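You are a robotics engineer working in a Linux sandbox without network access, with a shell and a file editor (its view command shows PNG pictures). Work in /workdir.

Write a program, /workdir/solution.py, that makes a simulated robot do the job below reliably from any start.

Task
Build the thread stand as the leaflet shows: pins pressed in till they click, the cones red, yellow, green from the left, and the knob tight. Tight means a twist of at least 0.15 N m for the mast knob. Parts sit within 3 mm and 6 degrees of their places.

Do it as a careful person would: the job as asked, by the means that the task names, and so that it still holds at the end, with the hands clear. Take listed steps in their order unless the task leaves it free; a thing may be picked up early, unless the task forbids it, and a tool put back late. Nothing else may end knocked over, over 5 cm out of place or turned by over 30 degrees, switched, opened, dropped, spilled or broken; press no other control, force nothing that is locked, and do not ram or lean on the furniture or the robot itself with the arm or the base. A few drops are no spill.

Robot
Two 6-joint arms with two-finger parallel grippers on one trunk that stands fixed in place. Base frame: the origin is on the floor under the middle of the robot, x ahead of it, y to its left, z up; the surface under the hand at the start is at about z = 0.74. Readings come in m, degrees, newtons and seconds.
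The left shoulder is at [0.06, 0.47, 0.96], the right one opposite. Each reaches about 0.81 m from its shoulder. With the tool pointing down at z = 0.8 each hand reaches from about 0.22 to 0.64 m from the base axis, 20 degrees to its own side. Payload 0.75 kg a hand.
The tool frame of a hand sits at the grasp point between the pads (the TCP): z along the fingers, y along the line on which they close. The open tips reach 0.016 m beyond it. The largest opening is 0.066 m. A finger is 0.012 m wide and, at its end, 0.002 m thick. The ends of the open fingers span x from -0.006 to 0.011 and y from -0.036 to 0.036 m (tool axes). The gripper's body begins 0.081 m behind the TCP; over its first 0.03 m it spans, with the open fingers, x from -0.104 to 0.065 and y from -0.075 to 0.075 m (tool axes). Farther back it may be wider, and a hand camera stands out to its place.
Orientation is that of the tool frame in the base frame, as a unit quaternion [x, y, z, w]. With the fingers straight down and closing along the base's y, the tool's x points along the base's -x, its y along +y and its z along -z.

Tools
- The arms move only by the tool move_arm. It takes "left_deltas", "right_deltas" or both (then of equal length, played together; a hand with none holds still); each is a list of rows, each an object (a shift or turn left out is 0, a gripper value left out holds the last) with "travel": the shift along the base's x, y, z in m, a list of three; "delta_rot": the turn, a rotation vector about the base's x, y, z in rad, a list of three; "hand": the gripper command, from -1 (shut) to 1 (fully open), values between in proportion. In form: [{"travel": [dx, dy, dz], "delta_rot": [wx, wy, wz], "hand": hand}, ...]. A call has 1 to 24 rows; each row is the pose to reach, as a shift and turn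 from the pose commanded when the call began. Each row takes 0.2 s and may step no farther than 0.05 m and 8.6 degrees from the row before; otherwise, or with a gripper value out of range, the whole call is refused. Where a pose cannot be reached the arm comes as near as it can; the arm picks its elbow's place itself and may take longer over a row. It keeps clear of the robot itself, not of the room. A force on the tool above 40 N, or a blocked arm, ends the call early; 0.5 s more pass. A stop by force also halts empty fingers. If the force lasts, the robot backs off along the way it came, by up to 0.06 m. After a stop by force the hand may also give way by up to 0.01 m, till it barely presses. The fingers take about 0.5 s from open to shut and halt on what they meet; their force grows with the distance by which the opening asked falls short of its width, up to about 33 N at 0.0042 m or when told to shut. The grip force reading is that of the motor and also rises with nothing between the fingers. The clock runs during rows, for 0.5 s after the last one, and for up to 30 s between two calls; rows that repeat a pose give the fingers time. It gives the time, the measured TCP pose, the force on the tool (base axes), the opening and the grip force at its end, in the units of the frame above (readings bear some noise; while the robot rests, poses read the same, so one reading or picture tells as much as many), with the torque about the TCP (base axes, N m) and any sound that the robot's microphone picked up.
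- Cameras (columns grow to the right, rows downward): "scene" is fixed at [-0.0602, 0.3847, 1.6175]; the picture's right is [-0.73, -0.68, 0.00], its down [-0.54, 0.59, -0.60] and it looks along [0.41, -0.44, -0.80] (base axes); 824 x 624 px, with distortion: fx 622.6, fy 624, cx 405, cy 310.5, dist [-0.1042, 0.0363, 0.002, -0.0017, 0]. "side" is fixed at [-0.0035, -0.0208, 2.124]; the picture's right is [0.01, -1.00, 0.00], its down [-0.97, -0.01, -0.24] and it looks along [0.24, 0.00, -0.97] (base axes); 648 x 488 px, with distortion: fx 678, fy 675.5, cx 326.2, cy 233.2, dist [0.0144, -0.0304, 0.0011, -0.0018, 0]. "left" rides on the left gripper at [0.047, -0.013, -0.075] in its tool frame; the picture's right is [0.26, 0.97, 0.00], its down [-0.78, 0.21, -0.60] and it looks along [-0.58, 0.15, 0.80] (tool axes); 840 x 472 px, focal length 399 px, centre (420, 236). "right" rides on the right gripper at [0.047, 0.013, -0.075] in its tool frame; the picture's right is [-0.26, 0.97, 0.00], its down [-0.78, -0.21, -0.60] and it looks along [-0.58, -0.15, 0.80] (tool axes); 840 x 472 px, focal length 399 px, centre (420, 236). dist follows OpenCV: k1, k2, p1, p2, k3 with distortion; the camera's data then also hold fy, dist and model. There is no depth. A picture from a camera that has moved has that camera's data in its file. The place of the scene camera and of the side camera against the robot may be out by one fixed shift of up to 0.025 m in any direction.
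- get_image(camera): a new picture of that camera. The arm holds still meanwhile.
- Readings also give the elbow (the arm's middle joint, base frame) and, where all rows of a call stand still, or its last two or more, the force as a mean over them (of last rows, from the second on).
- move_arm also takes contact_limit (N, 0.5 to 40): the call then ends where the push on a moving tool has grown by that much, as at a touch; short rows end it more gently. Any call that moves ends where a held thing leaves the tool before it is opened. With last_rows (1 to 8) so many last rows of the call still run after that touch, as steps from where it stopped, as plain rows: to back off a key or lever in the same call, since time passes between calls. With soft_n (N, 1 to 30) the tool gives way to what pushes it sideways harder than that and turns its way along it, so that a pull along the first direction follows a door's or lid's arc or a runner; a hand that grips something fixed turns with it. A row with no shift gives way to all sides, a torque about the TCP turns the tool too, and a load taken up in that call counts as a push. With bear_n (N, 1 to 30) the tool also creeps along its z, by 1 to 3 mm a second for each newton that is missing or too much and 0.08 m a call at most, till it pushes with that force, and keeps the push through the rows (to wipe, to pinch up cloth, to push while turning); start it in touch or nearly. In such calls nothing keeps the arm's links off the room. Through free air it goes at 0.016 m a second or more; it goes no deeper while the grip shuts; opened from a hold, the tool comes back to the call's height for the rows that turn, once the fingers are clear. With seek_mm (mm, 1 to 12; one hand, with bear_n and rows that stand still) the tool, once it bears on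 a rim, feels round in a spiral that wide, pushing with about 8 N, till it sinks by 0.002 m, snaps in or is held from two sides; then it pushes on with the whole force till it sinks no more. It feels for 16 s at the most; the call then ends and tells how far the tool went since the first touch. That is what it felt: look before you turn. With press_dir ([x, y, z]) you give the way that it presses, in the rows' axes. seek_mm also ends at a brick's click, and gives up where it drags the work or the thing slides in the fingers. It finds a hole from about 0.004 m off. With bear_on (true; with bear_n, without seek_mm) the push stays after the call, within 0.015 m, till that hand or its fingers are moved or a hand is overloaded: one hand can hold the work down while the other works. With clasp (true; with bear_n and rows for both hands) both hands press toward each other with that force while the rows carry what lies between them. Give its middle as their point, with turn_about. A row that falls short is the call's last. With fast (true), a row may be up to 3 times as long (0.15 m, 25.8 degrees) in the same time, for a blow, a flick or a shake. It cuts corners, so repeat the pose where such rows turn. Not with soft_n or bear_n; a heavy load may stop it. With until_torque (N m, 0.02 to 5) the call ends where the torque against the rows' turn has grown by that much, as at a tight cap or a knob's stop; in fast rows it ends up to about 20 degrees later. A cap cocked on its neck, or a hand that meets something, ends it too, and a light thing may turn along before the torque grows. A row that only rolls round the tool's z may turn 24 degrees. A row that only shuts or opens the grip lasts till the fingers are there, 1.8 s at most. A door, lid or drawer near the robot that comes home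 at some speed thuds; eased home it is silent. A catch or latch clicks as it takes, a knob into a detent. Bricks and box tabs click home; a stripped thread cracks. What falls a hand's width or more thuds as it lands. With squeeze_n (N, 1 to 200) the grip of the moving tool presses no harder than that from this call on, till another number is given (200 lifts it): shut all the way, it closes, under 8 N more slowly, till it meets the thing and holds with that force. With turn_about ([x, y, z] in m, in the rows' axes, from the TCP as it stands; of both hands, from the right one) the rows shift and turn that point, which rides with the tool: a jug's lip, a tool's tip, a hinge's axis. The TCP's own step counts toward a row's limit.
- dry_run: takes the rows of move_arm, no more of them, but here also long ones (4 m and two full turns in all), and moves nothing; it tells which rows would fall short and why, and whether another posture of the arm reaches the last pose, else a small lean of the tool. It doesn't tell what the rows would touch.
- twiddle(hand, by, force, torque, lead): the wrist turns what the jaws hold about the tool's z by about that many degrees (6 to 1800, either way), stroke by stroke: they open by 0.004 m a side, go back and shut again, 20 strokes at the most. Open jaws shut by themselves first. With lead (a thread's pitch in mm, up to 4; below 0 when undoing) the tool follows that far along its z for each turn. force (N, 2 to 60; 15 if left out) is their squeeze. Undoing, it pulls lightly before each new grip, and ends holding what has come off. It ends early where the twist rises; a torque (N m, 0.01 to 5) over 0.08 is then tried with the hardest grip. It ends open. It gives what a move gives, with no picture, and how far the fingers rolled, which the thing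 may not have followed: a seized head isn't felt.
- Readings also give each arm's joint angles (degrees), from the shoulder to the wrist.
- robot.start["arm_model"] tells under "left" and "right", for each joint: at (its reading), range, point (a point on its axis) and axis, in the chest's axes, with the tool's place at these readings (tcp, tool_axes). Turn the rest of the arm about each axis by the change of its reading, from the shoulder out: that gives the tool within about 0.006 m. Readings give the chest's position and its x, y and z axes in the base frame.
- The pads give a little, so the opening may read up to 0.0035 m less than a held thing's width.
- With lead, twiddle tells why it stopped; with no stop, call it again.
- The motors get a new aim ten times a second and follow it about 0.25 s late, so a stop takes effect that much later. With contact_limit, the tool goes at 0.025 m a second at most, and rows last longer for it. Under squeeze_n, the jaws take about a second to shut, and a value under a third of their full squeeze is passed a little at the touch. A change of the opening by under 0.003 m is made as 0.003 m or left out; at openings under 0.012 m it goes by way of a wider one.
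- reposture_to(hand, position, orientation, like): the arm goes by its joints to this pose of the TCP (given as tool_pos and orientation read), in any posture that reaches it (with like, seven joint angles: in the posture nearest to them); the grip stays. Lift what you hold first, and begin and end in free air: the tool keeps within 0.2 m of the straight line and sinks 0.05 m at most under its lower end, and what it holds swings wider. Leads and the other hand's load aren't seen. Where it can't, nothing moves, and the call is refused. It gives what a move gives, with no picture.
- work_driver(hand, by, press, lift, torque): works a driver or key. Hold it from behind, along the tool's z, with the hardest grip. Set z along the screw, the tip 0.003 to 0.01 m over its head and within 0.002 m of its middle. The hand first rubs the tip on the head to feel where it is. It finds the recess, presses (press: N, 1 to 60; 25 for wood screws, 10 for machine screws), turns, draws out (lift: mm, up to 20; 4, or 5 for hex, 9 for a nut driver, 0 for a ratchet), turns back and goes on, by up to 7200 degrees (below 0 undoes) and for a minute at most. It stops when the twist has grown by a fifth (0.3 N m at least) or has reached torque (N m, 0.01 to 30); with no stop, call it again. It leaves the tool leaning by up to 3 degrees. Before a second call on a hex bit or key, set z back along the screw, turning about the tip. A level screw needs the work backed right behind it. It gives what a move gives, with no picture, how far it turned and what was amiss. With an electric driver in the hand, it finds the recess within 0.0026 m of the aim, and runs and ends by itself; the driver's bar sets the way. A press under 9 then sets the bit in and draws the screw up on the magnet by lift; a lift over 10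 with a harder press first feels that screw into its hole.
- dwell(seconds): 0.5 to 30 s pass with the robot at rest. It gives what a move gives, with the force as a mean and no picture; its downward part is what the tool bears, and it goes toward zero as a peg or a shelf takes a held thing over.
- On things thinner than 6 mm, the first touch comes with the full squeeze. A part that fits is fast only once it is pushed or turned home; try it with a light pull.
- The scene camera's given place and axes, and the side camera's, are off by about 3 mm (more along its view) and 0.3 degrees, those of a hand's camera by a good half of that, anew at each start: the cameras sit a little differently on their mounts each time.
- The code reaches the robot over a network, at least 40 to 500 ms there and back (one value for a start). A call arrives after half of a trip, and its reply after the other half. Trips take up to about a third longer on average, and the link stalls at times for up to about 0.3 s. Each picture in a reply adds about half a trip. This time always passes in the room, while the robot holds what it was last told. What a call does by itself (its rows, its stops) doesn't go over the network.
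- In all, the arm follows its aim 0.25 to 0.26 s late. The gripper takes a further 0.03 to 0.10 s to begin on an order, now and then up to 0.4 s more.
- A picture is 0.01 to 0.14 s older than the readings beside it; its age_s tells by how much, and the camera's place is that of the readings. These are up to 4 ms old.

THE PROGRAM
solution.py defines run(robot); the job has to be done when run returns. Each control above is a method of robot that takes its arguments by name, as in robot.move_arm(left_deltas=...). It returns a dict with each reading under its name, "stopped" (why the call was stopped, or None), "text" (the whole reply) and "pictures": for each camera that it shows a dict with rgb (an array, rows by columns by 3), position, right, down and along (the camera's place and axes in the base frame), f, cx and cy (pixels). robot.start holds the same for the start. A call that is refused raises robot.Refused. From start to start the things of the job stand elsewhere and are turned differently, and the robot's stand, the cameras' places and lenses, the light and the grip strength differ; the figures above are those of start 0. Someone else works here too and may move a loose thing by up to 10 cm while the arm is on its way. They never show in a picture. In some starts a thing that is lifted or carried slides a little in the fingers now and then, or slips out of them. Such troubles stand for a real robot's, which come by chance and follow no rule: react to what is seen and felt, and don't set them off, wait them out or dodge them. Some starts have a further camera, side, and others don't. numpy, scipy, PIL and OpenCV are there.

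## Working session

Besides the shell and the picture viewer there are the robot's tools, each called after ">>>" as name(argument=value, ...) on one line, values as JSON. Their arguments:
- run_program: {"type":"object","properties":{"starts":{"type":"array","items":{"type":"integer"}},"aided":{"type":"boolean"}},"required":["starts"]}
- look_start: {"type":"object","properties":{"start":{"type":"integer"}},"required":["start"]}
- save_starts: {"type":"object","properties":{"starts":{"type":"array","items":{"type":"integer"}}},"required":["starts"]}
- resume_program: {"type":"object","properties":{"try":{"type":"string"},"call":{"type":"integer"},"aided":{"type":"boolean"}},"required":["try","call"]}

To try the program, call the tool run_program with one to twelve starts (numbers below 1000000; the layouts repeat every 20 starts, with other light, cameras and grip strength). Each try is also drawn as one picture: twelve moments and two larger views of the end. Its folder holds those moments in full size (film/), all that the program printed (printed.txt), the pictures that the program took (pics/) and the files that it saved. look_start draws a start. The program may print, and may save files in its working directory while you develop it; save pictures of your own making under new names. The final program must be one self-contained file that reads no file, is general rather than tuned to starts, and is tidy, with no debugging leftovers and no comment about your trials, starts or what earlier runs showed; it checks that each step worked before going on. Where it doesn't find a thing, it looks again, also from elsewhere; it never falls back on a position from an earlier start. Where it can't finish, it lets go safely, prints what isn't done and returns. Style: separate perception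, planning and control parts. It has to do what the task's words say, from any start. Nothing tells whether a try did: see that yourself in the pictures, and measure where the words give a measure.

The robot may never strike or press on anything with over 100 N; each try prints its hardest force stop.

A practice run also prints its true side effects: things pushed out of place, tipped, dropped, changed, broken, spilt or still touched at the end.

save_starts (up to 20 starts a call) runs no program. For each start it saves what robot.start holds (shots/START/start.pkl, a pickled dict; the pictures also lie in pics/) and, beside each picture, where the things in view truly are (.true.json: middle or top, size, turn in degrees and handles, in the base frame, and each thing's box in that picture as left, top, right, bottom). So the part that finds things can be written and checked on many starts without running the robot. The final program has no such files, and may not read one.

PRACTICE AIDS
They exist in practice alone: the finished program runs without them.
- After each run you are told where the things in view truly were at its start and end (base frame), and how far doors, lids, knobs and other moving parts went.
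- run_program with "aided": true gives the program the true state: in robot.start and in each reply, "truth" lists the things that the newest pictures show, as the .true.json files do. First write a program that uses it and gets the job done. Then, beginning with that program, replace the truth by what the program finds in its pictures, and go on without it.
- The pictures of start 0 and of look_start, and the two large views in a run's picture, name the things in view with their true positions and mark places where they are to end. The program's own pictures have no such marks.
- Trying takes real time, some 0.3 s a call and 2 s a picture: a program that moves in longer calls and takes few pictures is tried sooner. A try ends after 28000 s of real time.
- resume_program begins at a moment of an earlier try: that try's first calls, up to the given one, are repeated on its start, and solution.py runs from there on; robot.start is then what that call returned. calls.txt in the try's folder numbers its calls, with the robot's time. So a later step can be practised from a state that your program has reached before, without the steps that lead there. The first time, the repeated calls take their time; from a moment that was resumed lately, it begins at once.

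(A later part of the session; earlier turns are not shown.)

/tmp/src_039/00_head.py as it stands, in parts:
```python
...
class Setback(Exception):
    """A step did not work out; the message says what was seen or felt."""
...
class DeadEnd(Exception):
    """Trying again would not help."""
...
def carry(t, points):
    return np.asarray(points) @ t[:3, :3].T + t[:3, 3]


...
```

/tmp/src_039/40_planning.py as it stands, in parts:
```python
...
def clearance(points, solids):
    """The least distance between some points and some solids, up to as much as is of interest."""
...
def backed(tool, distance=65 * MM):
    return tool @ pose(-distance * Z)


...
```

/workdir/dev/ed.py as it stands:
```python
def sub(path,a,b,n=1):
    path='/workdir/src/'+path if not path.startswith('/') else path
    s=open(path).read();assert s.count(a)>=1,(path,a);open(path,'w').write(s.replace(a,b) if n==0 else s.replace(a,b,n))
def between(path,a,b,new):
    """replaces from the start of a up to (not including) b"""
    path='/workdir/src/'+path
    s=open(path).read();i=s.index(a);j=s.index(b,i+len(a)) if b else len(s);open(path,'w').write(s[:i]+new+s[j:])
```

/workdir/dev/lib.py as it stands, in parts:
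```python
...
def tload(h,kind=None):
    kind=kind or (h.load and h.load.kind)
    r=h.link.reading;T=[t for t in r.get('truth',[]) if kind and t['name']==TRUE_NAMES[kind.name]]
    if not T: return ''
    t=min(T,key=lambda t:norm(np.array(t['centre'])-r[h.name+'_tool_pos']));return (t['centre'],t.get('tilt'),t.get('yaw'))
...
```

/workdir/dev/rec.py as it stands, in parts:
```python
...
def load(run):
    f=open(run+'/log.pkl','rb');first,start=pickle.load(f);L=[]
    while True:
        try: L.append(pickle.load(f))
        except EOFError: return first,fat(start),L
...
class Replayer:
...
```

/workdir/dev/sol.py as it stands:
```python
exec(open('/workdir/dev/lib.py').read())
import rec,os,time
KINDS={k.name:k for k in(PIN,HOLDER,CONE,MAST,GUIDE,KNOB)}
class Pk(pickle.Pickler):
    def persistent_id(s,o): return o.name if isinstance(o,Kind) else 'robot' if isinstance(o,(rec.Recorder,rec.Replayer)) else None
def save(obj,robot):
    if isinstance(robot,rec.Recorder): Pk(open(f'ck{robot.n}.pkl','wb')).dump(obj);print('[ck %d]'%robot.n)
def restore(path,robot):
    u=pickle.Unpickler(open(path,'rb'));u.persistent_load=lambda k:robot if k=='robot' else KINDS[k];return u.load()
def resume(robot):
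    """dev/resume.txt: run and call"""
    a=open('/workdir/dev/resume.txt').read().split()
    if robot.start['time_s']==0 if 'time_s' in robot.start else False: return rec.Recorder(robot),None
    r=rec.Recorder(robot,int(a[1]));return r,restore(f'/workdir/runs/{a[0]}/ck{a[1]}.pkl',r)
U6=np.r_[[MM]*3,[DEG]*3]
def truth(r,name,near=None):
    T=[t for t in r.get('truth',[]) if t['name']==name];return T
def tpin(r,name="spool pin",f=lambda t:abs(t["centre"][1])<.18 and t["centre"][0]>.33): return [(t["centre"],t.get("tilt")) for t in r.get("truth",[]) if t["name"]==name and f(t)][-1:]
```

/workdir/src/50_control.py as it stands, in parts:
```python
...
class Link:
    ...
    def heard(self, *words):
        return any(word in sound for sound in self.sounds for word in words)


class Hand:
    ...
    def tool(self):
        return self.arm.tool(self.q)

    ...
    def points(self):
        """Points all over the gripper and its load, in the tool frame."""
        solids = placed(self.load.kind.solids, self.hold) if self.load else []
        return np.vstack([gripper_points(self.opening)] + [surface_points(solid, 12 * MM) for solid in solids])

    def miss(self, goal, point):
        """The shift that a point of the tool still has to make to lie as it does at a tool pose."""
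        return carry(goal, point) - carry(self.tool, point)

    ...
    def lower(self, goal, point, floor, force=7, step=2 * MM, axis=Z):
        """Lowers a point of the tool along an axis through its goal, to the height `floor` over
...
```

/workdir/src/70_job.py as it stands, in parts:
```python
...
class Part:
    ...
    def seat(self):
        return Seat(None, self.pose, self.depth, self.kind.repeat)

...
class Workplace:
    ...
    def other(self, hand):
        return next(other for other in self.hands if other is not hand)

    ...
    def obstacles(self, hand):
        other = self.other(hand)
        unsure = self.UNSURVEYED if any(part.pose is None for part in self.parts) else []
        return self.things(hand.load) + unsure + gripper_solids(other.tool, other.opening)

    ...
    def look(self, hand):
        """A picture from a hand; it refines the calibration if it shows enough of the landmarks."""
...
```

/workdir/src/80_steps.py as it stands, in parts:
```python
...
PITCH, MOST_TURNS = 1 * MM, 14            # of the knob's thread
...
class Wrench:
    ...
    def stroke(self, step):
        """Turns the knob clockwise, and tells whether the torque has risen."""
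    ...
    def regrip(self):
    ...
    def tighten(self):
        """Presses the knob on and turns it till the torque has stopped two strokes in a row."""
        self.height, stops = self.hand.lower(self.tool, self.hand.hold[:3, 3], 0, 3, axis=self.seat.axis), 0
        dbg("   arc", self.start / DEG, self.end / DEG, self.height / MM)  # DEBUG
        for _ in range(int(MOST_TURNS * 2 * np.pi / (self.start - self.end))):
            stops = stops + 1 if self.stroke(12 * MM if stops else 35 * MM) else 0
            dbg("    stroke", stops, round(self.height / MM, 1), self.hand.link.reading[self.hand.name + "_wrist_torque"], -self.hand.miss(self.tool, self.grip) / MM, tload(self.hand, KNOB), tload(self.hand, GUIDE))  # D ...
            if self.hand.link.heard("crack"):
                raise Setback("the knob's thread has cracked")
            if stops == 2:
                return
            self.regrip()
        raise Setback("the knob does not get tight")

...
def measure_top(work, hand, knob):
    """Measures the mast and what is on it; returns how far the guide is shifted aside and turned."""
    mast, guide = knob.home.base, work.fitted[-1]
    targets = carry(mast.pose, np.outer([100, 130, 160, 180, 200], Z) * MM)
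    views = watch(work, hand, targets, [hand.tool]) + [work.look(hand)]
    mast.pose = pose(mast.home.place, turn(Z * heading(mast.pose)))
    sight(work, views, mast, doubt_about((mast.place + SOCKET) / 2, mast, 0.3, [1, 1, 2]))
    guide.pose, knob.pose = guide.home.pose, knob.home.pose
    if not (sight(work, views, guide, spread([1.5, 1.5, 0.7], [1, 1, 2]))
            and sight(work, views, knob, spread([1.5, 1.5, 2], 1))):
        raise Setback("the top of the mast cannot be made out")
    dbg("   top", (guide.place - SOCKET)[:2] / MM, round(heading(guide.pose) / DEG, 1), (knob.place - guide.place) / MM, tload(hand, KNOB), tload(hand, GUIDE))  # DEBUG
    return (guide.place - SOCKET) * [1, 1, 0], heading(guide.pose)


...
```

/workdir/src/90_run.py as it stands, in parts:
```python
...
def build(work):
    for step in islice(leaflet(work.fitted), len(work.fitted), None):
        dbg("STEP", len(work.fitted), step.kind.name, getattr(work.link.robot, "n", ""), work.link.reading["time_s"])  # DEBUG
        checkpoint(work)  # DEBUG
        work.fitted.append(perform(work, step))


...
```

```bash
cd /workdir; grep -E "stroke|arc" runs/042_start33/dbg.txt | tail -14 | cut -c1-170; grep -A3 "STEP 11" runs/042_start33/dbg.txt | cut -c1-170; python - <<'E'
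import sys;sys.path.insert(0,'dev')
import rec,numpy as np
first,start,L=rec.load('runs/042_start33')
S=[i for i,c in enumerate(L) if 'until_torque' in c[2]]
for i in S[-14:]:
    n,name,a,r=L[i];h='left' if 'left_deltas' in a else 'right';p=L[i-1][3]
    print(n,h,len(a[h+'_deltas']),'before',p[h+'_width'],p[h+'_gripper_force'],p[h+'_wrist_torque'],p[h+'_joint angles'][6],'after',r[h+'_width'],r[h+'_gripper_force'],r[h+'_wrist_torque'],r[h+'_joint angles'][6],str(r['stopped'])[:90])
print(L[S[-3]][3]['text'][:900])
E
```

```text
    stroke 0 1.2 [0.46, -0.22, 0.11] [-0.76  0.8  -0.7 ] ([0.466, -0.019, 0.967], 0, 177.0) ([0.437, -0.019, 0.955], 0, -89.0)
    stroke 0 0.9 [0.18, -0.23, 0.16] [ 0.89 -1.34  2.08] ([0.467, -0.021, 0.967], 1, 92.0) ([0.438, -0.021, 0.955], 1, -90.0)
    stroke 0 0.7 [0.4, -0.17, 0.17] [-1.43  0.78 -0.17] ([0.466, -0.019, 0.967], 0, 8.0) ([0.437, -0.019, 0.955], 0, -90.0)
    stroke 1 0.7 [0.12, 0.12, 0.16] [-0.51  1.85  2.4 ] ([0.464, -0.019, 0.967], 1, -51.0) ([0.435, -0.018, 0.954], 1, -91.0)
    stroke 0 0.5 [0.3, -0.12, 0.74] [-1.39  0.61 -1.26] ([0.465, -0.019, 0.967], 0, -55.0) ([0.436, -0.018, 0.954], 0, -92.0)
    stroke 1 0.5 [0.18, -0.35, -0.05] [-0.8  -0.73  2.43] ([0.465, -0.021, 0.968], 0, -53.0) ([0.436, -0.022, 0.956], 0, -89.0)
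    stroke 0 0.2 [0.37, -0.15, 0.24] [ 4.91 -3.05  0.42] ([0.457, -0.025, 0.967], 3, -55.0) ([0.429, -0.025, 0.953], 3, -87.0)
    stroke 1 0.2 [-0.21, 0.09, 0.0] [-0.35  1.82 -0.18] ([0.463, -0.02, 0.967], 1, -55.0) ([0.435, -0.022, 0.954], 1, -87.0)
    stroke 0 -0.0 [0.36, -0.26, 0.33] [ 4.62 -2.31 -0.66] ([0.458, -0.024, 0.967], 3, -59.0) ([0.429, -0.024, 0.953], 3, -88.0)
    stroke 1 -0.0 [0.16, -0.33, -0.11] [-0.19 -1.17  0.86] ([0.465, -0.021, 0.968], 0, -58.0) ([0.436, -0.022, 0.956], 0, -87.0)
    stroke 0 -0.2 [0.38, -0.09, 0.49] [ 3.67 -2.28 -0.21] ([0.458, -0.023, 0.967], 2, -64.0) ([0.43, -0.024, 0.954], 2, -89.0)
    stroke 0 -0.5 [0.09, 0.09, 0.43] [ 3.88 -1.98 -1.5 ] ([0.458, -0.023, 0.967], 2, -65.0) ([0.43, -0.023, 0.954], 2, -89.0)
    stroke 1 -0.5 [0.08, -0.37, -0.12] [ 0.28 -2.26  0.46] ([0.466, -0.021, 0.967], 0, -66.0) ([0.437, -0.021, 0.955], 0, -90.0)
    stroke 2 -0.5 [0.34, -0.13, 0.13] [-1.93  0.34 -1.13] ([0.464, -0.019, 0.967], 1, -68.0) ([0.435, -0.019, 0.954], 1, -91.0)
STEP 11 knob 843 1253.5
  fetch knob left 2.01 1.44 [ 47.92  25.54 124.36 -36.96  47.41 139.57] [ 47.74  38.57  51.68   9.34  60.09 -14.06] 
   sight knob 0.66 64 [-0.11 -0.02 -0.12 -0.04  0.04 -0.  ] [0] s048
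   width 0.0278 hold err [ 0.44  0.41  0.62 -0.18  0.21 -0.39]
1028 right 24 before 0.0288 32.7 [-0.18, 0.24, 0.07] -45.7 after 0.029 32.4 [0.27, 0.0, 0.48] 16.5 None
1029 right 14 before 0.029 32.4 [0.27, 0.0, 0.48] 16.5 after 0.0275 28.1 [0.3, -0.12, 0.74] 46.2 None
1035 right 15 before 0.029 33.1 [0.02, 0.0, 0.03] -41.9 after 0.029 33.6 [0.18, -0.35, -0.05] -38.6 stopped in row 3 (right hand): the torque grew by the amount asked; the commanded pose is 
1041 right 24 before 0.0285 32.9 [-0.15, 0.19, 0.07] -45.7 after 0.0285 32.8 [0.03, 0.19, 0.62] 15.0 None
1042 right 14 before 0.0285 32.8 [0.03, 0.19, 0.62] 15.0 after 0.025 27.7 [0.37, -0.15, 0.24] 48.8 None
1047 right 15 before 0.0285 32.9 [-0.27, 0.23, 0.03] -45.9 after 0.0275 29.7 [-0.21, 0.09, 0.0] -2.2 stopped in row 9 (right hand): the torque grew by the amount asked; the commanded pose is 
1052 right 24 before 0.0285 32.5 [-0.3, 0.18, 0.07] -45.8 after 0.0283 32.6 [-0.02, 0.27, 0.65] 15.0 None
1053 right 14 before 0.0283 32.6 [-0.02, 0.27, 0.65] 15.0 after 0.0257 30.9 [0.36, -0.26, 0.33] 48.8 None
1058 right 15 before 0.028 32.7 [0.12, -0.35, -0.07] -45.6 after 0.0285 32.6 [0.16, -0.33, -0.11] -40.7 stopped in row 4 (right hand): the torque grew by the amount asked; the commanded pose is 
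1064 right 24 before 0.028 33.0 [-0.14, 0.21, 0.06] -45.9 after 0.028 32.6 [0.35, -0.09, 0.75] 15.0 None
1065 right 14 before 0.028 32.6 [0.35, -0.09, 0.75] 15.0 after 0.0265 27.7 [0.38, -0.09, 0.49] 47.8 None
1070 right 15 before 0.0278 32.9 [-0.21, 0.21, 0.12] -44.5 after 0.0265 32.9 [0.09, 0.09, 0.43] 47.6 None
1075 right 15 before 0.0275 32.6 [0.13, -0.32, -0.09] -44.2 after 0.0278 33.0 [0.08, -0.37, -0.12] -39.9 stopped in row 4 (right hand): the torque grew by the amount asked; the commanded pose is 
1080 right 24 before 0.027 32.9 [-0.29, 0.2, 0.02] -46.0 after 0.027 33.0 [0.34, -0.13, 0.13] -42.6 stopped in row 5 (right hand): the torque grew by the amount asked; the commanded pose is 
time_s: 1748.1
left_tool_pos: [0.2905, 0.4096, 1.1109]
left_orientation: [-0.004, 0.999, -0.009, 0.044]
left_wrist_force: [-0.4, -0.3, 0.2]
left_wrist_torque: [-0.02, -0.02, 0.01]
left_width: 0.0655
left_gripper_force: 0.0
left_joint angles: [14.9, -25.3, 0.0, 105.1, -0.3, 95.2, 15.3]
left_elbow: [-0.0119, 0.489, 1.2571]
right_tool_pos: [0.4682, -0.0181, 0.9804]
right_orientation: [-0.054, 0.977, -0.004, 0.208]
right_wrist_force: [-0.8, -3.1, -2.1]
right_wrist_torque: [0.09, 0.09, 0.43]
right_width: 0.0265
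right_gripper_force: 32.9
right_joint angles: [53.9, 46.4, 0.0, 36.2, -18.7, 82.6, 47.6]
right_elbow: [0.212, -0.2609, 1.1241]
right joints allow a turn about the tool's z of: [120.0, -220.0]
chest position: [0.0, 0.0001, 0.9598]
chest axes: [[1.0, 0.0, -0.0001], [0.0, 1.0, 0.0], [0.0001, 0.0, 1.0]]
```

```bash
cd /workdir; cat > /tmp/w32.py <<'E'
import sys;sys.path.insert(0,'/workdir/dev')
import sol
from sol import *
R=rec.Replayer('runs/042_start32',798);w=restore('runs/042_start32/ck798.pkl',R)
sol.dbg=lambda *a:0;sol.show=lambda *a:0
w0=sol.watch;cp=sol.clear_path
def watch(work,hand,targets,tools,count=2):
    if R.n==979:
        o=work.other(hand);print('hand',hand.name,hand.q/DEG,hand.tool[:3,3],'watcher',o.q/DEG,o.tool[:3,3],'room now',clearance(carry(o.tool,o.points()),work.obstacles(o))/MM)
        def c(*a,**k):
            p=cp(*a,**k);print('  path to',a[2]/DEG,p is not None,'via rest',cp(a[0],a[1],work.REST,*a[3:]) is not None,cp(a[0],work.REST,a[2],*a[3:]) is not None);return p
        sol.clear_path=c
    return w0(work,hand,targets,tools,count)
sol.watch=watch
try: build(w)
except rec.End as e: print(e)
E
timeout 550 python /tmp/w32.py 2>&1 | tail -30
```

```text
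Setback: the left arm stopped in row 3 (left hand): the held thing left the tool; the commanded pose is now the measured one
Setback: the right hand finds no place to watch from
```

```bash
cd /workdir; sed -i 's/R.n==979/R.n==978/' /tmp/w32.py; timeout 550 python /tmp/w32.py 2>&1 | head -24 | cut -c1-200
```

```text
Setback: the left arm stopped in row 3 (left hand): the held thing left the tool; the commanded pose is now the measured one
hand left [ 58.15  36.27  41.7  -15.92  94.62  63.2 ] [ 0.02 -0.    0.29] watcher [ 83.76  42.71  50.34 -43.5   85.84  92.1 ] [-0.11  0.03  0.23] room now 5.4660842520281046
  path to [ 25.27  33.37  67.    47.53  80.56 -96.17] False via rest False True
  path to [ 17.8   31.49  65.97  46.6   87.85 -99.31] False via rest False True
  path to [ 33.51 -10.86 124.56  48.99  37.81 -70.6 ] False via rest False True
  path to [ 28.86  14.27  97.76  51.7   56.05 -89.02] False via rest False True
  path to [ 25.87  30.89  50.36  32.22  95.27 -83.72] False via rest False True
  path to [ 82.8   -4.03 117.07 -46.75  43.06  77.96] False via rest False True
  path to [ 41.5   -4.58 100.65  20.42  57.8  -38.34] False via rest False True
  path to [ 20.3    7.45 102.89  50.76  63.21 -93.48] False via rest False True
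  path to [ 25.27  33.37  67.    47.53  80.56 -96.17] False via rest False True
  path to [ 17.8   31.49  65.97  46.6   87.85 -99.31] False via rest False True
  path to [ 33.51 -10.86 124.56  48.99  37.81 -70.6 ] False via rest False True
  path to [ 28.86  14.27  97.76  51.7   56.05 -89.02] False via rest False True
  path to [ 25.87  30.89  50.36  32.22  95.27 -83.72] False via rest False True
  path to [ 82.8   -4.03 117.07 -46.75  43.06  77.96] False via rest False True
  path to [ 41.5   -4.58 100.65  20.42  57.8  -38.34] False via rest False True
  path to [ 20.3    7.45 102.89  50.76  63.21 -93.48] False via rest False True
Setback: the right hand finds no place to watch from
  path to [ 15. -25. 105.   0.  95.  15.] True via rest True True
  path to [49.37 28.72 52.78  2.31 84.75  1.16] True via rest True True
  path to [ 39.85   1.25 115.54  49.5   31.5  -67.89] True via rest True True
  path to [ 83.74  42.77  50.01 -43.23  85.76  92.19] True via rest True True
  path to [ 40.15   1.48 115.27  49.43  31.48 -67.77] True via rest True True
```

```bash
cd /workdir; python - <<'E'
import sys;sys.path.insert(0,'dev')
from ed import *
sub('80_steps.py','views = watch(work, hand, targets, [hand.tool]) + [work.look(hand)]','views = watch(work, hand, targets, [hand.tool, backed(hand.tool)]) + [work.look(hand)]')
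between('80_steps.py','''        """Presses the knob on and turns''','''            self.regrip()''','''        """Presses the knob on and turns it till the torque has stopped two of the last three strokes."""
        self.height, stops = self.hand.lower(self.tool, self.hand.hold[:3, 3], 0, 3, axis=self.seat.axis), []
        dbg("   arc", self.start / DEG, self.end / DEG, self.height / MM)  # DEBUG
        for _ in range(int(MOST_TURNS * 2 * np.pi / (self.start - self.end))):
            stops.append(self.stroke(12 * MM if any(stops[-1:]) else 35 * MM))
            dbg("    stroke", int(stops[-1]), round(self.height / MM, 1), self.hand.link.reading[self.hand.name + "_wrist_torque"], -self.hand.miss(self.tool, self.grip) / MM, tload(self.hand, KNOB), tload(self.hand, GUIDE))  # DEBUG
            if self.hand.link.heard("crack"):
                raise Setback("the knob's thread has cracked")
            if sum(stops[-3:]) == 2:
                return
''')
E
sed -n '/def tighten/,/def square_up/p' src/80_steps.py | grep -v DEBUG; cat dev/build.py; python dev/build.py; python -m pyflakes solution.py 2>&1 | head; wc solution.py; grep -n -i "debug\|dbg\|truth\|open(\|pickle\|trial\|earlier\|start [0-9]" solution.py; grep -n "#" solution.py | grep -v "# ====\|# ----" | cut -c1-170
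```

```text
    def tighten(self):
        """Presses the knob on and turns it till the torque has stopped two of the last three strokes."""
        self.height, stops = self.hand.lower(self.tool, self.hand.hold[:3, 3], 0, 3, axis=self.seat.axis), []
        for _ in range(int(MOST_TURNS * 2 * np.pi / (self.start - self.end))):
            stops.append(self.stroke(12 * MM if any(stops[-1:]) else 35 * MM))
            if self.hand.link.heard("crack"):
                raise Setback("the knob's thread has cracked")
            if sum(stops[-3:]) == 2:
                return
            self.regrip()
        raise Setback("the knob does not get tight")

    def square_up(self, aside, angle):
import glob,sys
s=''.join(l for f in sorted(glob.glob('/workdir/src/*.py')) for l in open(f) if '# DEBUG' not in l)
open(sys.argv[1] if len(sys.argv)>1 else '/workdir/solution.py','w').write(s)
for i,l in enumerate(s.split('\n')):
    if len(l)>115: print(i+1,len(l),l)
print(s.count('\n'),'lines')
2360 lines
python3.13: No module named pyflakes
  2360  14592 113245 solution.py
35:# Geometry
126:# The shapes of the kit and of the grippers
129:BOARD_HEIGHT = 0.749                      # of the board's top over the floor
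135:HOLES = [np.array([-20 * MM, y * MM, PLATE_TOP]) for y in (85, 0, -85)]       # from the left
137:RACK_HOLES = [np.array([-102, y, 3.3]) * MM for y in (-200, -260, -320)]      # their floors
139:SOCKET_OUTER, SOCKET_INNER = 12.45 * MM, 9 * MM                               # half widths
141:# One finger in the tool frame, with y counted outward from the face that grips.
150:TIP = np.array([3.5, 0, 16.25]) * MM      # between the ends of the fingers
155:# A box, or a cylinder about its z axis, by the pose of its middle and its half sizes.
206:# The low things that parts rest on, and on which the fingers may close in: the table, the board,
207:# the plate and the blocks around it, the rack for the pins and the two rails.
214:# Besides these, the arms keep off the socket and out of the space behind the board, where the
215:# leaflet leans, and of that beside it.
219:# In the robot's base frame: its own platform, and the space outside its shoulders.
232:# An edge is sampled as rows of (point, tangent, direction that leads off the surface).
354:# `repeat` is the turn about z after which a part looks the same (0 if it is round).
364:# A way for a part to rest: its pose but for place and heading, the level cuts through it by which
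365:# it is spotted, as (height in mm, colour, whether the colour ends there), and the cost of setting
366:# it down so. The first of a part's stances is that in which it is laid out.
442:# Perception: pictures, and fitting shapes to their edges
445:# A set of sampled edges. Going outward over them, the named channel of the picture rises
446:# (sign 1), falls (-1) or just changes (0).
450:# Each colour is a list of soft limits (tone, value that rules it out, value that allows it). The
451:# tones are the logarithms of red over green, blue over green and brightness, less those of wood.
478:        self.taken = np.zeros_like(self.hidden)           # the pixels of things that are accounted for
743:    # A much weaker prior leaves the picture's own word, which is what the calibration needs.
751:RESTING = spread([2, 2, 0.4], [0.3, 0.3, 2])              # the doubt about a part that rests on something
864:# Arm model and calibration
867:JOINTS = [0, 1, 3, 4, 5, 6]               # the robot lists a seventh joint that does not move
882:        points[:, 1], points[3:, 0] = points[0, 1], points[2, 0]          # takes out the rounding
941:    SLOP = spread(0.3, 0.06)              # what the model leaves unexplained at any one pose
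1007:# Planning: postures, clear paths and places to look from
1039:    SLACK = np.radians([20, 4.5, 10, 30, 5, 6])           # by which a move may pass these on its way
1130:PINCH = np.array([3.5, 0, 13]) * MM       # the middle of the patch with which the fingers hold
1131:LIFT = 28 * MM                            # by which a part is first raised straight up
1132:HOVER = 14 * MM                           # over the height at which a part would first touch
1134:# `tool` is the tool's pose in the part's frame, `width` the part's where it is held, `opening`
1135:# that of the fingers on their way to it, and `cost` grows as the grasp gets less sure.
1243:            over = clearance(sweep, low)                  # the fingers may brush these if they must
1329:# Control
1366:    PLAY_BY_LOAD = np.radians([0, 0.07, 0.03, 0, 0, 0])   # these three for each N m
1373:        self.aim = self.command(self.q, 0)                # the standing command to the joints
1374:        self.load, self.hold = None, None                 # the part in the fingers, and its pose in the tool frame
1375:        self.grasp, self.origin, self.first_hold = None, None, None       # how and where that was taken
1578:# The workplace: where things are, kept up to date by looking
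1585:        self.pose, self.last_pose = None, None            # while its place is not known, and before that
1586:        self.depth = 0                                    # by which it sits in or on something
1587:        self.home = None                                  # the seat that it is fitted on
1588:        self.may_be_swapped = False                       # end for end, if it was found lying
1589:        self.failures = Counter()                         # for each hand and grasp
1727:            worth = doubt if good else -2 * norm(v.q[3:6:2])              # the first one with a straight wrist
1842:# Handling parts
1845:SQUEEZE = {"cone": 20}                    # newtons, for what does not bear the full grip
1846:TIGHT = 0.24                              # N m; well over what is asked, since the torque is read coarsely
1847:PITCH, MOST_TURNS = 1 * MM, 14            # of the knob's thread
1848:# For the parts that slide on, in millimetres: how far aside they may start, how far past the first
1849:# touch the last rim lies behind them, and by what steps they are lowered from there.
1950:    if base:                              # it can lean in its hole, and mostly stands upright
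2060:    if part.kind is CONE:                 # it has play on its holder, and bearing down shifts it
2081:        self.height = 0                                   # of the knob over its seat
2164:# The job
2168:EASY = 1.2                                # the cost of a transfer that needs no second thought
2169:CONE_ASIDE = 2 * MM                       # how much of its play on the holder a cone may use up
2171:# One of some parts is `put` on a seat. If it needs it, it is then made fast there by `fasten`;
2172:# till then it may stand `proud` of its place.
2237:        parts[0].lose()                                   # so that it is measured anew
2247:            part.failures[hand.name, id(transfer.grasp)] += 1             # till it has worked
```

```bash
cd /workdir; python - <<'E'
import sys;sys.path.insert(0,'dev')
from ed import *
sub('80_steps.py','''raise Setback("the knob's thread has cracked")''','''raise DeadEnd("the knob's thread has cracked")''')
E
python dev/build.py; cat > dev/names.py <<'E'
import ast,builtins,collections,symtable
src=open('/workdir/solution.py').read();T=ast.parse(src)
top=symtable.symtable(src,'s','exec');defined={s.get_name() for s in top.get_symbols() if s.is_assigned() or s.is_imported() or s.is_namespace()}
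def walk(t):
    for s in t.get_symbols():
        if s.is_global() and s.is_referenced() and s.get_name() not in defined and not hasattr(builtins,s.get_name()): print('undefined',s.get_name(),t.get_name())
        if t.get_type()=='function' and s.is_local() and not s.is_referenced() and not s.get_name().startswith(('_','.')) and not any(s.get_name() in [x.get_name() for x in c.get_symbols()] for c in t.get_children()): print('unused local',s.get_name(),t.get_name())
    for c in t.get_children(): walk(c)
walk(top)
used=collections.Counter(n.id for n in ast.walk(T) if isinstance(n,ast.Name) and isinstance(n.ctx,ast.Load))
attrs={n.attr for n in ast.walk(T) if isinstance(n,ast.Attribute)}
print('unused',[d for d in defined if not used[d]],[f.name for c in T.body if isinstance(c,ast.ClassDef) for f in c.body if isinstance(f,ast.FunctionDef) and f.name not in attrs and f.name!='__init__'])
E
python dev/names.py; python -c "exec(open('solution.py').read());print('loads')"; cp solution.py /tmp/final_a.py; cp -r src /tmp/src_043; md5sum solution.py
```

```text
2360 lines
unused local step surface_points
unused local opening gripper_points
unused local finger gripper_points
unused local centre rectangle
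unused local step rectangle
unused local count flanks
unused local t placed
unused local self sample
unused local shape fit_shape
unused local opening finger_shape
unused local eye lambda
unused local score spot
unused local random fit_leaning
unused local swing fit_leaning
unused local across clearance
unused local centre clearance
unused local reach clearance
unused local arm straight_path
unused local tilts grasps
unused local bearings grasps
unused local grasp grasps
unused local self timed
unused local pace timed
unused local kind loose
unused local colour loose
unused local without things
unused local in_use watch
unused [] []
loads
53de42cd97e51db44807b714bacdf192  solution.py
```

>>> run_program(starts=[38,39,40,41,42,43,44,45,46,47], aided=false)

```text
start 38: the program ran to its end; ended at 1882 s after 1160 calls; force stops 0; side effects: none; picture: runs/043_start38/film.png
truly, at the start (base frame, m): cone holder middle [0.375, -0.096, 0.764], turned 155.0 degrees; serger cone middle [0.38, 0.3, 0.801], turned -90.0 degrees; cone holder middle [0.335, -0.205, 0.764], turned 35.0 degrees; serger cone middle [0.41, 0.38, 0.801], turned -150.0 degrees; cone holder middle [0.367, -0.285, 0.764], turned -2.0 degrees; serger cone middle [0.307, 0.265, 0.801], turned 102.0 degrees; square mast middle [0.43, -0.188, 0.766], turned 1.0 degrees; thread guide middle [0.509, -0.185, 0.763], turned 90.0 degrees; spool pin middle [0.27, -0.12, 0.795], turned -90.0 degrees; spool pin middle [0.27, -0.18, 0.795], turned -90.0 degrees; spool pin middle [0.27, -0.24, 0.795], turned -90.0 degrees; mast knob middle [0.304, 0.365, 0.757], turned 167.0 degrees; stand base middle [0.372, 0.08, 0.772], turned -90.0 degrees; cone stand board middle [0.38,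 0.08, 0.751], turned -90.0 degrees; thread stand leaflet middle [0.625, 0.08, 0.883], turned -90.0 degrees
truly, at the end (base frame, m): cone holder middle [0.353, 0.165, 0.78], turned 91.0 degrees; serger cone middle [0.352, 0.166, 0.817], turned -105.0 degrees; cone holder middle [0.353, 0.08, 0.78], turned -30.0 degrees; serger cone middle [0.353, 0.079, 0.817], turned -180.0 degrees; cone holder middle [0.352, -0.005, 0.78], turned 15.0 degrees; serger cone middle [0.352, -0.005, 0.817], turned 45.0 degrees; square mast middle [0.415, 0.08, 0.868], turned 90.0 degrees; thread guide middle [0.386, 0.082, 0.954], turned -93.0 degrees; spool pin middle [0.352, 0.165, 0.798], turned -14.0 degrees; spool pin middle [0.352, 0.08, 0.798], turned -152.0 degrees; spool pin middle [0.352, -0.005, 0.798], turned -74.0 degrees; mast knob middle [0.415, 0.08, 0.967], turned -114.0 degrees; orange t-shirt middle [0.371, 0.626, 0.777], its own corners (two of the hem, then the upper outer ends) [[0.375, 0.547, 0.746], [0.367, 0.619, 0.746], [0.469, 0.675, 0.746], [0.294, 0.571, 0.746]], the middle of its top edge [0.394, 0.71, 0.75], 20% lying open; dryer basket middle [0.38, 0.623, 0.785], turned 0.0 degrees
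Setback: the fingers closed to 0 mm on the holder
Setback: the green cone is 2.1 mm and 1 degrees off
Setback: the right arm stopped in row 8 (right hand): the held thing left the tool; the commanded pose is now the measured one
The thread stand is built.

start 39: the program ran to its end; ended at 1853 s after 1077 calls; force stops 0; side effects: none; picture: runs/043_start39/film.png
truly, at the start (base frame, m): cone holder middle [0.283, -0.346, 0.764], turned 117.0 degrees; serger cone middle [0.413, 0.213, 0.801], turned -93.0 degrees; cone holder middle [0.328, -0.235, 0.764], turned 22.0 degrees; serger cone middle [0.44, 0.345, 0.801], turned 82.0 degrees; cone holder middle [0.345, -0.31, 0.764], turned -90.0 degrees; serger cone middle [0.278, 0.261, 0.801], turned 34.0 degrees; square mast middle [0.43, -0.238, 0.766], turned 2.0 degrees; thread guide middle [0.509, -0.235, 0.763], turned 90.0 degrees; spool pin middle [0.27, -0.17, 0.795], turned -90.0 degrees; spool pin middle [0.27, -0.23, 0.795], turned -90.0 degrees; spool pin middle [0.27, -0.29, 0.795], turned -90.0 degrees; mast knob middle [0.346, 0.311, 0.757], turned 93.0 degrees; stand base middle [0.372, 0.03, 0.772], turned -90.0 degrees; cone stand board middle [0.38, 0.03, 0.751], turned -90.0 degrees; thread stand leaflet middle [0.627, 0.029, 0.883], turned -90.0 degrees
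truly, at the end (base frame, m): cone holder middle [0.352, -0.054, 0.78], turned 108.0 degrees; serger cone middle [0.353, 0.114, 0.817], turned -94.0 degrees; cone holder middle [0.353, 0.115, 0.78], turned -58.0 degrees; serger cone middle [0.351, 0.032, 0.817], turned 38.0 degrees; cone holder middle [0.352, 0.031, 0.78], turned -165.0 degrees; serger cone middle [0.352, -0.055, 0.817], turned 78.0 degrees; square mast middle [0.415, 0.03, 0.868], turned -2.0 degrees; thread guide middle [0.386, 0.031, 0.954], turned -91.0 degrees; spool pin middle [0.352, 0.115, 0.798], turned -153.0 degrees; spool pin middle [0.352, 0.03, 0.798], turned -134.0 degrees; spool pin middle [0.352, -0.055, 0.798], turned -75.0 degrees; mast knob middle [0.415, 0.03, 0.967], turned 117.0 degrees; orange t-shirt middle [0.371, 0.576, 0.777], its own corners (two of the hem, then the upper outer ends) [[0.375, 0.497, 0.746], [0.367, 0.569, 0.746], [0.469, 0.625, 0.746], [0.294, 0.521, 0.746]], the middle of its top edge [0.394, 0.66, 0.75], 20% lying open; dryer basket middle [0.38, 0.573, 0.785], turned 0.0 degrees
Setback: the pin does not go on
Setback: the green cone is 1.9 mm and 1 degrees off
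The thread stand is built.

start 40: the program ran to its end; ended at 1944 s after 1093 calls; force stops 0; side effects: none; picture: runs/043_start40/film.png
truly, at the start (base frame, m): cone holder middle [0.345, -0.22, 0.764], turned -90.0 degrees; serger cone middle [0.412, 0.172, 0.801], turned -51.0 degrees; cone holder middle [0.383, -0.287, 0.764], turned 86.0 degrees; serger cone middle [0.518, 0.277, 0.801], turned 43.0 degrees; cone holder middle [0.345, -0.36, 0.764], turned -90.0 degrees; serger cone middle [0.29, 0.2, 0.801], turned -90.0 degrees; square mast middle [0.43, -0.288, 0.766], turned 2.0 degrees; thread guide middle [0.509, -0.285, 0.763], turned 90.0 degrees; spool pin middle [0.27, -0.22, 0.795], turned -90.0 degrees; spool pin middle [0.27, -0.28, 0.795], turned -90.0 degrees; spool pin middle [0.27, -0.34, 0.795], turned -90.0 degrees; mast knob middle [0.262, 0.267, 0.757], turned 21.0 degrees; stand base middle [0.372, -0.02, 0.772], turned -90.0 degrees; cone stand board middle [0.38, -0.02, 0.751], turned -90.0 degrees; thread stand leaflet middle [0.625, -0.02, 0.883], turned -90.0 degrees
truly, at the end (base frame, m): cone holder middle [0.352, -0.02, 0.78], turned -73.0 degrees; serger cone middle [0.352, 0.065, 0.817], turned -70.0 degrees; cone holder middle [0.353, 0.065, 0.78], turned -164.0 degrees; serger cone middle [0.352, -0.019, 0.817], turned -121.0 degrees; cone holder middle [0.352, -0.105, 0.78], turned -42.0 degrees; serger cone middle [0.351, -0.105, 0.817], turned -149.0 degrees; square mast middle [0.415, -0.02, 0.868], turned -1.0 degrees; thread guide middle [0.386, -0.02, 0.954], turned -91.0 degrees; spool pin middle [0.352, 0.065, 0.798], turned -131.0 degrees; spool pin middle [0.352, -0.02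, 0.798], turned -75.0 degrees; spool pin middle [0.352, -0.105, 0.798], turned -76.0 degrees; mast knob middle [0.415, -0.02, 0.967], turned 59.0 degrees; orange t-shirt middle [0.371, 0.526, 0.777], its own corners (two of the hem, then the upper outer ends) [[0.375, 0.447, 0.746], [0.367, 0.519, 0.746], [0.469, 0.575, 0.746], [0.294, 0.471, 0.746]], the middle of its top edge [0.394, 0.61, 0.75], 20% lying open; dryer basket middle [0.38, 0.523, 0.785], turned 0.0 degrees
Setback: the left arm stopped in row 5 (left hand): the held thing left the tool; the commanded pose is now the measured one
Setback: the left arm stopped in row 8 (left hand): the held thing left the tool; the commanded pose is now the measured one
The thread stand is built.

start 41: the program ran to its end; ended at 1838 s after 995 calls; force stops 0; side effects: none; picture: runs/043_start41/film.png
truly, at the start (base frame, m): cone holder middle [0.383, -0.179, 0.764], turned 46.0 degrees; serger cone middle [0.377, 0.23, 0.801], turned 69.0 degrees; cone holder middle [0.345, -0.24, 0.764], turned -90.0 degrees; serger cone middle [0.42, 0.357, 0.801], turned -14.0 degrees; cone holder middle [0.345, -0.31, 0.764], turned -90.0 degrees; serger cone middle [0.264, 0.259, 0.801], turned -84.0 degrees; square mast middle [0.43, -0.238, 0.766], turned 0.0 degrees; thread guide middle [0.509, -0.235, 0.763], turned 90.0 degrees; spool pin middle [0.27, -0.17, 0.795], turned -90.0 degrees; spool pin middle [0.27, -0.23, 0.795], turned -90.0 degrees; spool pin middle [0.27, -0.29, 0.795], turned -90.0 degrees; mast knob middle [0.343, 0.333, 0.757], turned 59.0 degrees; stand base middle [0.372, 0.03, 0.772], turned -90.0 degrees; cone stand board middle [0.38, 0.03, 0.751], turned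 -90.0 degrees; thread stand leaflet middle [0.625, 0.03, 0.883], turned -90.0 degrees
truly, at the end (base frame, m): cone holder middle [0.353, 0.03, 0.78], turned 107.0 degrees; serger cone middle [0.353, 0.114, 0.817], turned 55.0 degrees; cone holder middle [0.353, 0.114, 0.78], turned 164.0 degrees; serger cone middle [0.354, 0.031, 0.817], turned -60.0 degrees; cone holder middle [0.352, -0.054, 0.78], turned -72.0 degrees; serger cone middle [0.353, -0.055, 0.817], turned -39.0 degrees; square mast middle [0.415, 0.03, 0.868], turned 3.0 degrees; thread guide middle [0.386, 0.03, 0.954], turned -91.0 degrees; spool pin middle [0.352, 0.03, 0.798], turned -16.0 degrees; spool pin middle [0.352, -0.055, 0.798], turned -75.0 degrees; mast knob middle [0.415, 0.03, 0.967], turned -88.0 degrees; orange t-shirt middle [0.371, 0.576, 0.777], its own corners (two of the hem, then the upper outer ends) [[0.375, 0.497, 0.746], [0.367, 0.569, 0.746], [0.469, 0.625, 0.746], [0.294, 0.521, 0.746]], the middle of its top edge [0.394, 0.66, 0.75], 20% lying open; dryer basket middle [0.38, 0.573, 0.785], turned 0.0 degrees
The thread stand is built.

start 42: the program ran to its end; ended at 2029 s after 1019 calls; force stops 0; side effects: none; picture: runs/043_start42/film.png
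truly, at the start (base frame, m): cone holder middle [0.382, -0.091, 0.764], turned 100.0 degrees; serger cone middle [0.468, 0.26, 0.801], turned 82.0 degrees; cone holder middle [0.303, -0.29, 0.764], turned 126.0 degrees; serger cone middle [0.485, 0.384, 0.801], turned 158.0 degrees; cone holder middle [0.416, -0.18, 0.764], turned -155.0 degrees; serger cone middle [0.34, 0.3, 0.801], turned -90.0 degrees; square mast middle [0.48, -0.188, 0.766], turned 1.0 degrees; thread guide middle [0.559, -0.185, 0.763], turned 90.0 degrees; spool pin middle [0.32, -0.12, 0.795], turned -90.0 degrees; spool pin middle [0.32, -0.18, 0.795], turned -90.0 degrees; spool pin middle [0.32, -0.24, 0.795], turned -90.0 degrees; mast knob middle [0.396, 0.372, 0.757], turned 105.0 degrees; stand base middle [0.422, 0.08, 0.772], turned -90.0 degrees; cone stand board middle [0.43, 0.08, 0.751], turned -90.0 degrees; thread stand leaflet middle [0.675, 0.08, 0.883], turned -90.0 degrees
truly, at the end (base frame, m): cone holder middle [0.402, 0.165, 0.78], turned 133.0 degrees; serger cone middle [0.402, 0.165, 0.817], turned 67.0 degrees; cone holder middle [0.403, -0.005, 0.78], turned 16.0 degrees; serger cone middle [0.402, 0.08, 0.817], turned 128.0 degrees; cone holder middle [0.403, 0.08, 0.78], turned 127.0 degrees; serger cone middle [0.402, -0.005, 0.817], turned -43.0 degrees; square mast middle [0.465, 0.08, 0.868], turned 90.0 degrees; thread guide middle [0.436, 0.081, 0.954], turned -90.0 degrees; spool pin middle [0.402, 0.165, 0.798], turned -16.0 degrees; spool pin middle [0.402, 0.08, 0.798], turned -133.0 degrees; spool pin middle [0.402, -0.005, 0.798], turned -74.0 degrees; mast knob middle [0.465, 0.08, 0.967], turned 115.0 degrees; orange t-shirt middle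 [0.421, 0.626, 0.777], its own corners (two of the hem, then the upper outer ends) [[0.425, 0.547, 0.746], [0.417, 0.619, 0.746], [0.519, 0.675, 0.746], [0.344, 0.571, 0.746]], the middle of its top edge [0.444, 0.71, 0.75], 20% lying open; dryer basket middle [0.43, 0.623, 0.785], turned 0.0 degrees
Setback: the fingers closed to 0 mm on the holder
The thread stand is built.

start 43: the program ran to its end; ended at 1682 s after 971 calls; force stops 0; side effects: none; picture: runs/043_start43/film.png
truly, at the start (base frame, m): cone holder middle [0.345, -0.17, 0.764], turned -90.0 degrees; serger cone middle [0.397, 0.246, 0.801], turned 19.0 degrees; cone holder middle [0.36, -0.229, 0.764], turned -54.0 degrees; serger cone middle [0.45, 0.33, 0.801], turned 109.0 degrees; cone holder middle [0.341, -0.337, 0.764], turned 165.0 degrees; serger cone middle [0.29, 0.25, 0.801], turned -90.0 degrees; square mast middle [0.43, -0.238, 0.766], turned 0.0 degrees; thread guide middle [0.509, -0.235, 0.763], turned 90.0 degrees; spool pin middle [0.27, -0.17, 0.795], turned -90.0 degrees; spool pin middle [0.27, -0.23, 0.795], turned -90.0 degrees; spool pin middle [0.27, -0.29, 0.795], turned -90.0 degrees; mast knob middle [0.305, 0.327, 0.757], turned 95.0 degrees; stand base middle [0.372, 0.03, 0.772], turned -90.0 degrees; cone stand board middle [0.38, 0.03, 0.751], turned -90.0 degrees; thread stand leaflet middle [0.625, 0.032, 0.883], turned -90.0 degrees
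truly, at the end (base frame, m): cone holder middle [0.353, 0.031, 0.78], turned -28.0 degrees; serger cone middle [0.352, 0.117, 0.817], turned 4.0 degrees; cone holder middle [0.352, 0.115, 0.78], turned -143.0 degrees; serger cone middle [0.353, 0.03, 0.817], turned 65.0 degrees; cone holder middle [0.352, -0.054, 0.78], turned -164.0 degrees; serger cone middle [0.352, -0.053, 0.817], turned -45.0 degrees; square mast middle [0.415, 0.03, 0.868], turned 0.0 degrees; thread guide middle [0.386, 0.03, 0.954], turned -90.0 degrees; spool pin middle [0.352, 0.115, 0.798], turned -29.0 degrees; spool pin middle [0.352, 0.03, 0.798], turned -74.0 degrees; spool pin middle [0.352, -0.055, 0.798], turned -77.0 degrees; mast knob middle [0.415, 0.03, 0.967], turned -86.0 degrees; orange t-shirt middle [0.371, 0.576, 0.777], its own corners (two of the hem, then the upper outer ends) [[0.375, 0.497, 0.746], [0.367, 0.569, 0.746], [0.469, 0.625, 0.746], [0.294, 0.521, 0.746]], the middle of its top edge [0.394, 0.66, 0.75], 20% lying open; dryer basket middle [0.38, 0.573, 0.785], turned 0.0 degrees
The thread stand is built.

start 44: the program ran to its end; ended at 2108 s after 1057 calls; force stops 0; side effects: none; picture: runs/043_start44/film.png
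truly, at the start (base frame, m): cone holder middle [0.317, -0.068, 0.764], turned 83.0 degrees; serger cone middle [0.437, 0.358, 0.801], turned -32.0 degrees; cone holder middle [0.395, -0.19, 0.764], turned -90.0 degrees; serger cone middle [0.544, 0.388, 0.801], turned 28.0 degrees; cone holder middle [0.374, -0.28, 0.764], turned 124.0 degrees; serger cone middle [0.34, 0.3, 0.801], turned -90.0 degrees; square mast middle [0.48, -0.188, 0.766], turned -2.0 degrees; thread guide middle [0.559, -0.185, 0.763], turned 90.0 degrees; spool pin middle [0.32, -0.12, 0.795], turned -90.0 degrees; spool pin middle [0.32, -0.18, 0.795], turned -90.0 degrees; spool pin middle [0.32, -0.24, 0.795], turned -90.0 degrees; mast knob middle [0.33, 0.39, 0.757], turned -90.0 degrees; stand base middle [0.422, 0.08, 0.772], turned -90.0 degrees; cone stand board middle [0.43, 0.08, 0.751], turned -90.0 degrees; thread stand leaflet middle [0.675, 0.08, 0.883], turned -90.0 degrees
truly, at the end (base frame, m): cone holder middle [0.403, 0.164, 0.78], turned 89.0 degrees; serger cone middle [0.403, 0.163, 0.817], turned -63.0 degrees; cone holder middle [0.403, 0.08, 0.78], turned -92.0 degrees; serger cone middle [0.403, 0.079, 0.817], turned -3.0 degrees; serger cone middle [0.401, -0.006, 0.817], turned -76.0 degrees; square mast middle [0.465, 0.08, 0.868], turned 90.0 degrees; thread guide middle [0.436, 0.081, 0.954], turned -91.0 degrees; spool pin middle [0.402, 0.165, 0.798], turned -123.0 degrees; spool pin middle [0.402, 0.08, 0.798], turned -16.0 degrees; spool pin middle [0.402, -0.005, 0.798], turned -47.0 degrees; mast knob middle [0.465, 0.08, 0.967], turned 101.0 degrees; orange t-shirt middle [0.421, 0.626, 0.777], its own corners (two of the hem, then the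 upper outer ends) [[0.425, 0.547, 0.746], [0.417, 0.619, 0.746], [0.519, 0.675, 0.746], [0.344, 0.571, 0.746]], the middle of its top edge [0.444, 0.71, 0.75], 20% lying open; dryer basket middle [0.43, 0.623, 0.785], turned 0.0 degrees
Setback: the green cone is 2.3 mm and 1 degrees off
The thread stand is built.

start 45: the program ran to its end; ended at 1711 s after 996 calls; force stops 0; side effects: none; picture: runs/043_start45/film.png
truly, at the start (base frame, m): cone holder middle [0.341, -0.147, 0.764], turned 38.0 degrees; serger cone middle [0.381, 0.229, 0.801], turned -113.0 degrees; cone holder middle [0.387, -0.254, 0.764], turned -177.0 degrees; serger cone middle [0.484, 0.272, 0.801], turned -139.0 degrees; cone holder middle [0.345, -0.31, 0.764], turned -90.0 degrees; serger cone middle [0.266, 0.223, 0.801], turned 42.0 degrees; square mast middle [0.43, -0.238, 0.766], turned 4.0 degrees; thread guide middle [0.509, -0.235, 0.763], turned 90.0 degrees; spool pin middle [0.27, -0.17, 0.795], turned -90.0 degrees; spool pin middle [0.27, -0.23, 0.795], turned -90.0 degrees; spool pin middle [0.27, -0.29, 0.795], turned -90.0 degrees; mast knob middle [0.352, 0.328, 0.757], turned 153.0 degrees; stand base middle [0.372, 0.03, 0.772], turned -90.0 degrees; cone stand board middle [0.38, 0.03, 0.751], turned -90.0 degrees; thread stand leaflet middle [0.625, 0.03, 0.883], turned -90.0 degrees
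truly, at the end (base frame, m): cone holder middle [0.353, 0.03, 0.78], turned 11.0 degrees; serger cone middle [0.353, 0.114, 0.817], turned -128.0 degrees; cone holder middle [0.352, -0.055, 0.78], turned -124.0 degrees; serger cone middle [0.352, 0.03, 0.817], turned -170.0 degrees; cone holder middle [0.353, 0.114, 0.78], turned -137.0 degrees; serger cone middle [0.353, -0.055, 0.817], turned -34.0 degrees; square mast middle [0.415, 0.03, 0.868], turned -3.0 degrees; thread guide middle [0.386, 0.028, 0.954], turned -87.0 degrees; spool pin middle [0.352, 0.115, 0.798], turned -151.0 degrees; spool pin middle [0.352, 0.03, 0.798], turned -122.0 degrees; spool pin middle [0.352, -0.055, 0.798], turned -75.0 degrees; mast knob middle [0.415, 0.03, 0.967], turned -4.0 degrees; orange t-shirt middle [0.371, 0.576, 0.777], its own corners (two of the hem, then the upper outer ends) [[0.375, 0.497, 0.746], [0.367, 0.569, 0.746], [0.469, 0.625, 0.746], [0.294, 0.521, 0.746]], the middle of its top edge [0.394, 0.66, 0.75], 20% lying open; dryer basket middle [0.38, 0.573, 0.785], turned 0.0 degrees
Setback: the green cone is 1.9 mm and 1 degrees off
The thread stand is built.

start 46: the program ran to its end; ended at 2268 s after 1121 calls; force stops 0; side effects: none; picture: runs/043_start46/film.png
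truly, at the start (base frame, m): cone holder middle [0.422, -0.105, 0.764], turned 93.0 degrees; serger cone middle [0.418, 0.356, 0.801], turned 77.0 degrees; cone holder middle [0.429, -0.186, 0.764], turned 99.0 degrees; serger cone middle [0.582, 0.382, 0.801], turned 145.0 degrees; cone holder middle [0.356, -0.29, 0.764], turned 113.0 degrees; serger cone middle [0.391, 0.281, 0.801], turned 88.0 degrees; square mast middle [0.48, -0.188, 0.766], turned -2.0 degrees; thread guide middle [0.559, -0.185, 0.763], turned 90.0 degrees; spool pin middle [0.32, -0.12, 0.795], turned -90.0 degrees; spool pin middle [0.32, -0.18, 0.795], turned -90.0 degrees; spool pin middle [0.32, -0.24, 0.795], turned -90.0 degrees; mast knob middle [0.33, 0.39, 0.757], turned -90.0 degrees; stand base middle [0.422, 0.08, 0.772], turned -90.0 degrees; cone stand board middle [0.43, 0.08, 0.751], turned -90.0 degrees; thread stand leaflet middle [0.675, 0.08, 0.883], turned -90.0 degrees
truly, at the end (base frame, m): cone holder middle [0.401, 0.165, 0.78], turned 92.0 degrees; serger cone middle [0.4, 0.165, 0.817], turned 49.0 degrees; cone holder middle [0.402, 0.08, 0.78], turned -170.0 degrees; serger cone middle [0.401, 0.08, 0.817], turned 130.0 degrees; cone holder middle [0.402, -0.005, 0.78], turned -118.0 degrees; serger cone middle [0.402, -0.004, 0.817], turned 42.0 degrees; square mast middle [0.465, 0.08, 0.868], turned 90.0 degrees; thread guide middle [0.436, 0.08, 0.954], turned -90.0 degrees; spool pin middle [0.402, 0.08, 0.798], turned -133.0 degrees; spool pin middle [0.402, -0.005, 0.798], turned -90.0 degrees; mast knob middle [0.465, 0.08, 0.967], turned 105.0 degrees; orange t-shirt middle [0.421, 0.626, 0.777], its own corners (two of the hem, then the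 upper outer ends) [[0.425, 0.547, 0.746], [0.417, 0.619, 0.746], [0.519, 0.675, 0.746], [0.344, 0.571, 0.746]], the middle of its top edge [0.444, 0.71, 0.75], 20% lying open; dryer basket middle [0.43, 0.623, 0.785], turned 0.0 degrees
Setback: the yellow cone is 2.2 mm and 2 degrees off
Setback: the left arm stopped in row 16 (left hand): the arm was blocked (hand on something outside); the commanded pose is now the measured one
The thread stand is built.

start 47: the program ran to its end; ended at 2335 s after 1153 calls; force stops 0; side effects: none; picture: runs/043_start47/film.png
truly, at the start (base frame, m): cone holder middle [0.348, -0.144, 0.764], turned -78.0 degrees; serger cone middle [0.428, 0.256, 0.801], turned 88.0 degrees; cone holder middle [0.38, -0.232, 0.764], turned 9.0 degrees; serger cone middle [0.501, 0.287, 0.801], turned 89.0 degrees; cone holder middle [0.321, -0.329, 0.764], turned -141.0 degrees; serger cone middle [0.321, 0.238, 0.801], turned -105.0 degrees; square mast middle [0.43, -0.238, 0.766], turned 3.0 degrees; thread guide middle [0.509, -0.235, 0.763], turned 90.0 degrees; spool pin middle [0.27, -0.17, 0.795], turned -90.0 degrees; spool pin middle [0.27, -0.23, 0.795], turned -90.0 degrees; spool pin middle [0.27, -0.29, 0.795], turned -90.0 degrees; mast knob middle [0.346, 0.311, 0.757], turned -54.0 degrees; stand base middle [0.372, 0.03, 0.772], turned -90.0 degrees; cone stand board middle [0.38, 0.03, 0.751], turned -90.0 degrees; thread stand leaflet middle [0.627, 0.041, 0.883], turned -90.0 degrees
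truly, at the end (base frame, m): cone holder middle [0.352, 0.031, 0.78], turned -121.0 degrees; serger cone middle [0.353, 0.115, 0.817], turned 57.0 degrees; cone holder middle [0.352, 0.116, 0.78], turned 28.0 degrees; serger cone middle [0.353, 0.029, 0.817], turned 60.0 degrees; cone holder middle [0.351, -0.054, 0.78], turned -118.0 degrees; serger cone middle [0.351, -0.053, 0.817], turned -75.0 degrees; square mast middle [0.415, 0.03, 0.868], turned -3.0 degrees; thread guide middle [0.386, 0.03, 0.954], turned -89.0 degrees; spool pin middle [0.352, 0.115, 0.798], turned -29.0 degrees; spool pin middle [0.352, 0.03, 0.798], turned -121.0 degrees; spool pin middle [0.352, -0.055, 0.798], turned -75.0 degrees; mast knob middle [0.415, 0.03, 0.967], turned -43.0 degrees; orange t-shirt middle [0.371, 0.576, 0.777], its own corners (two of the hem, then the upper outer ends) [[0.375, 0.497, 0.746], [0.367, 0.569, 0.746], [0.469, 0.625, 0.746], [0.294, 0.521, 0.746]], the middle of its top edge [0.394, 0.66, 0.75], 20% lying open; dryer basket middle [0.38, 0.573, 0.785], turned 0.0 degrees
Setback: the yellow cone is 2.1 mm and 2 degrees off
Setback: the yellow cone is 2.1 mm and 2 degrees off
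Setback: the left arm stopped in row 22 (left hand): the held thing left the tool; the commanded pose is now the measured one
The thread stand is built.
```

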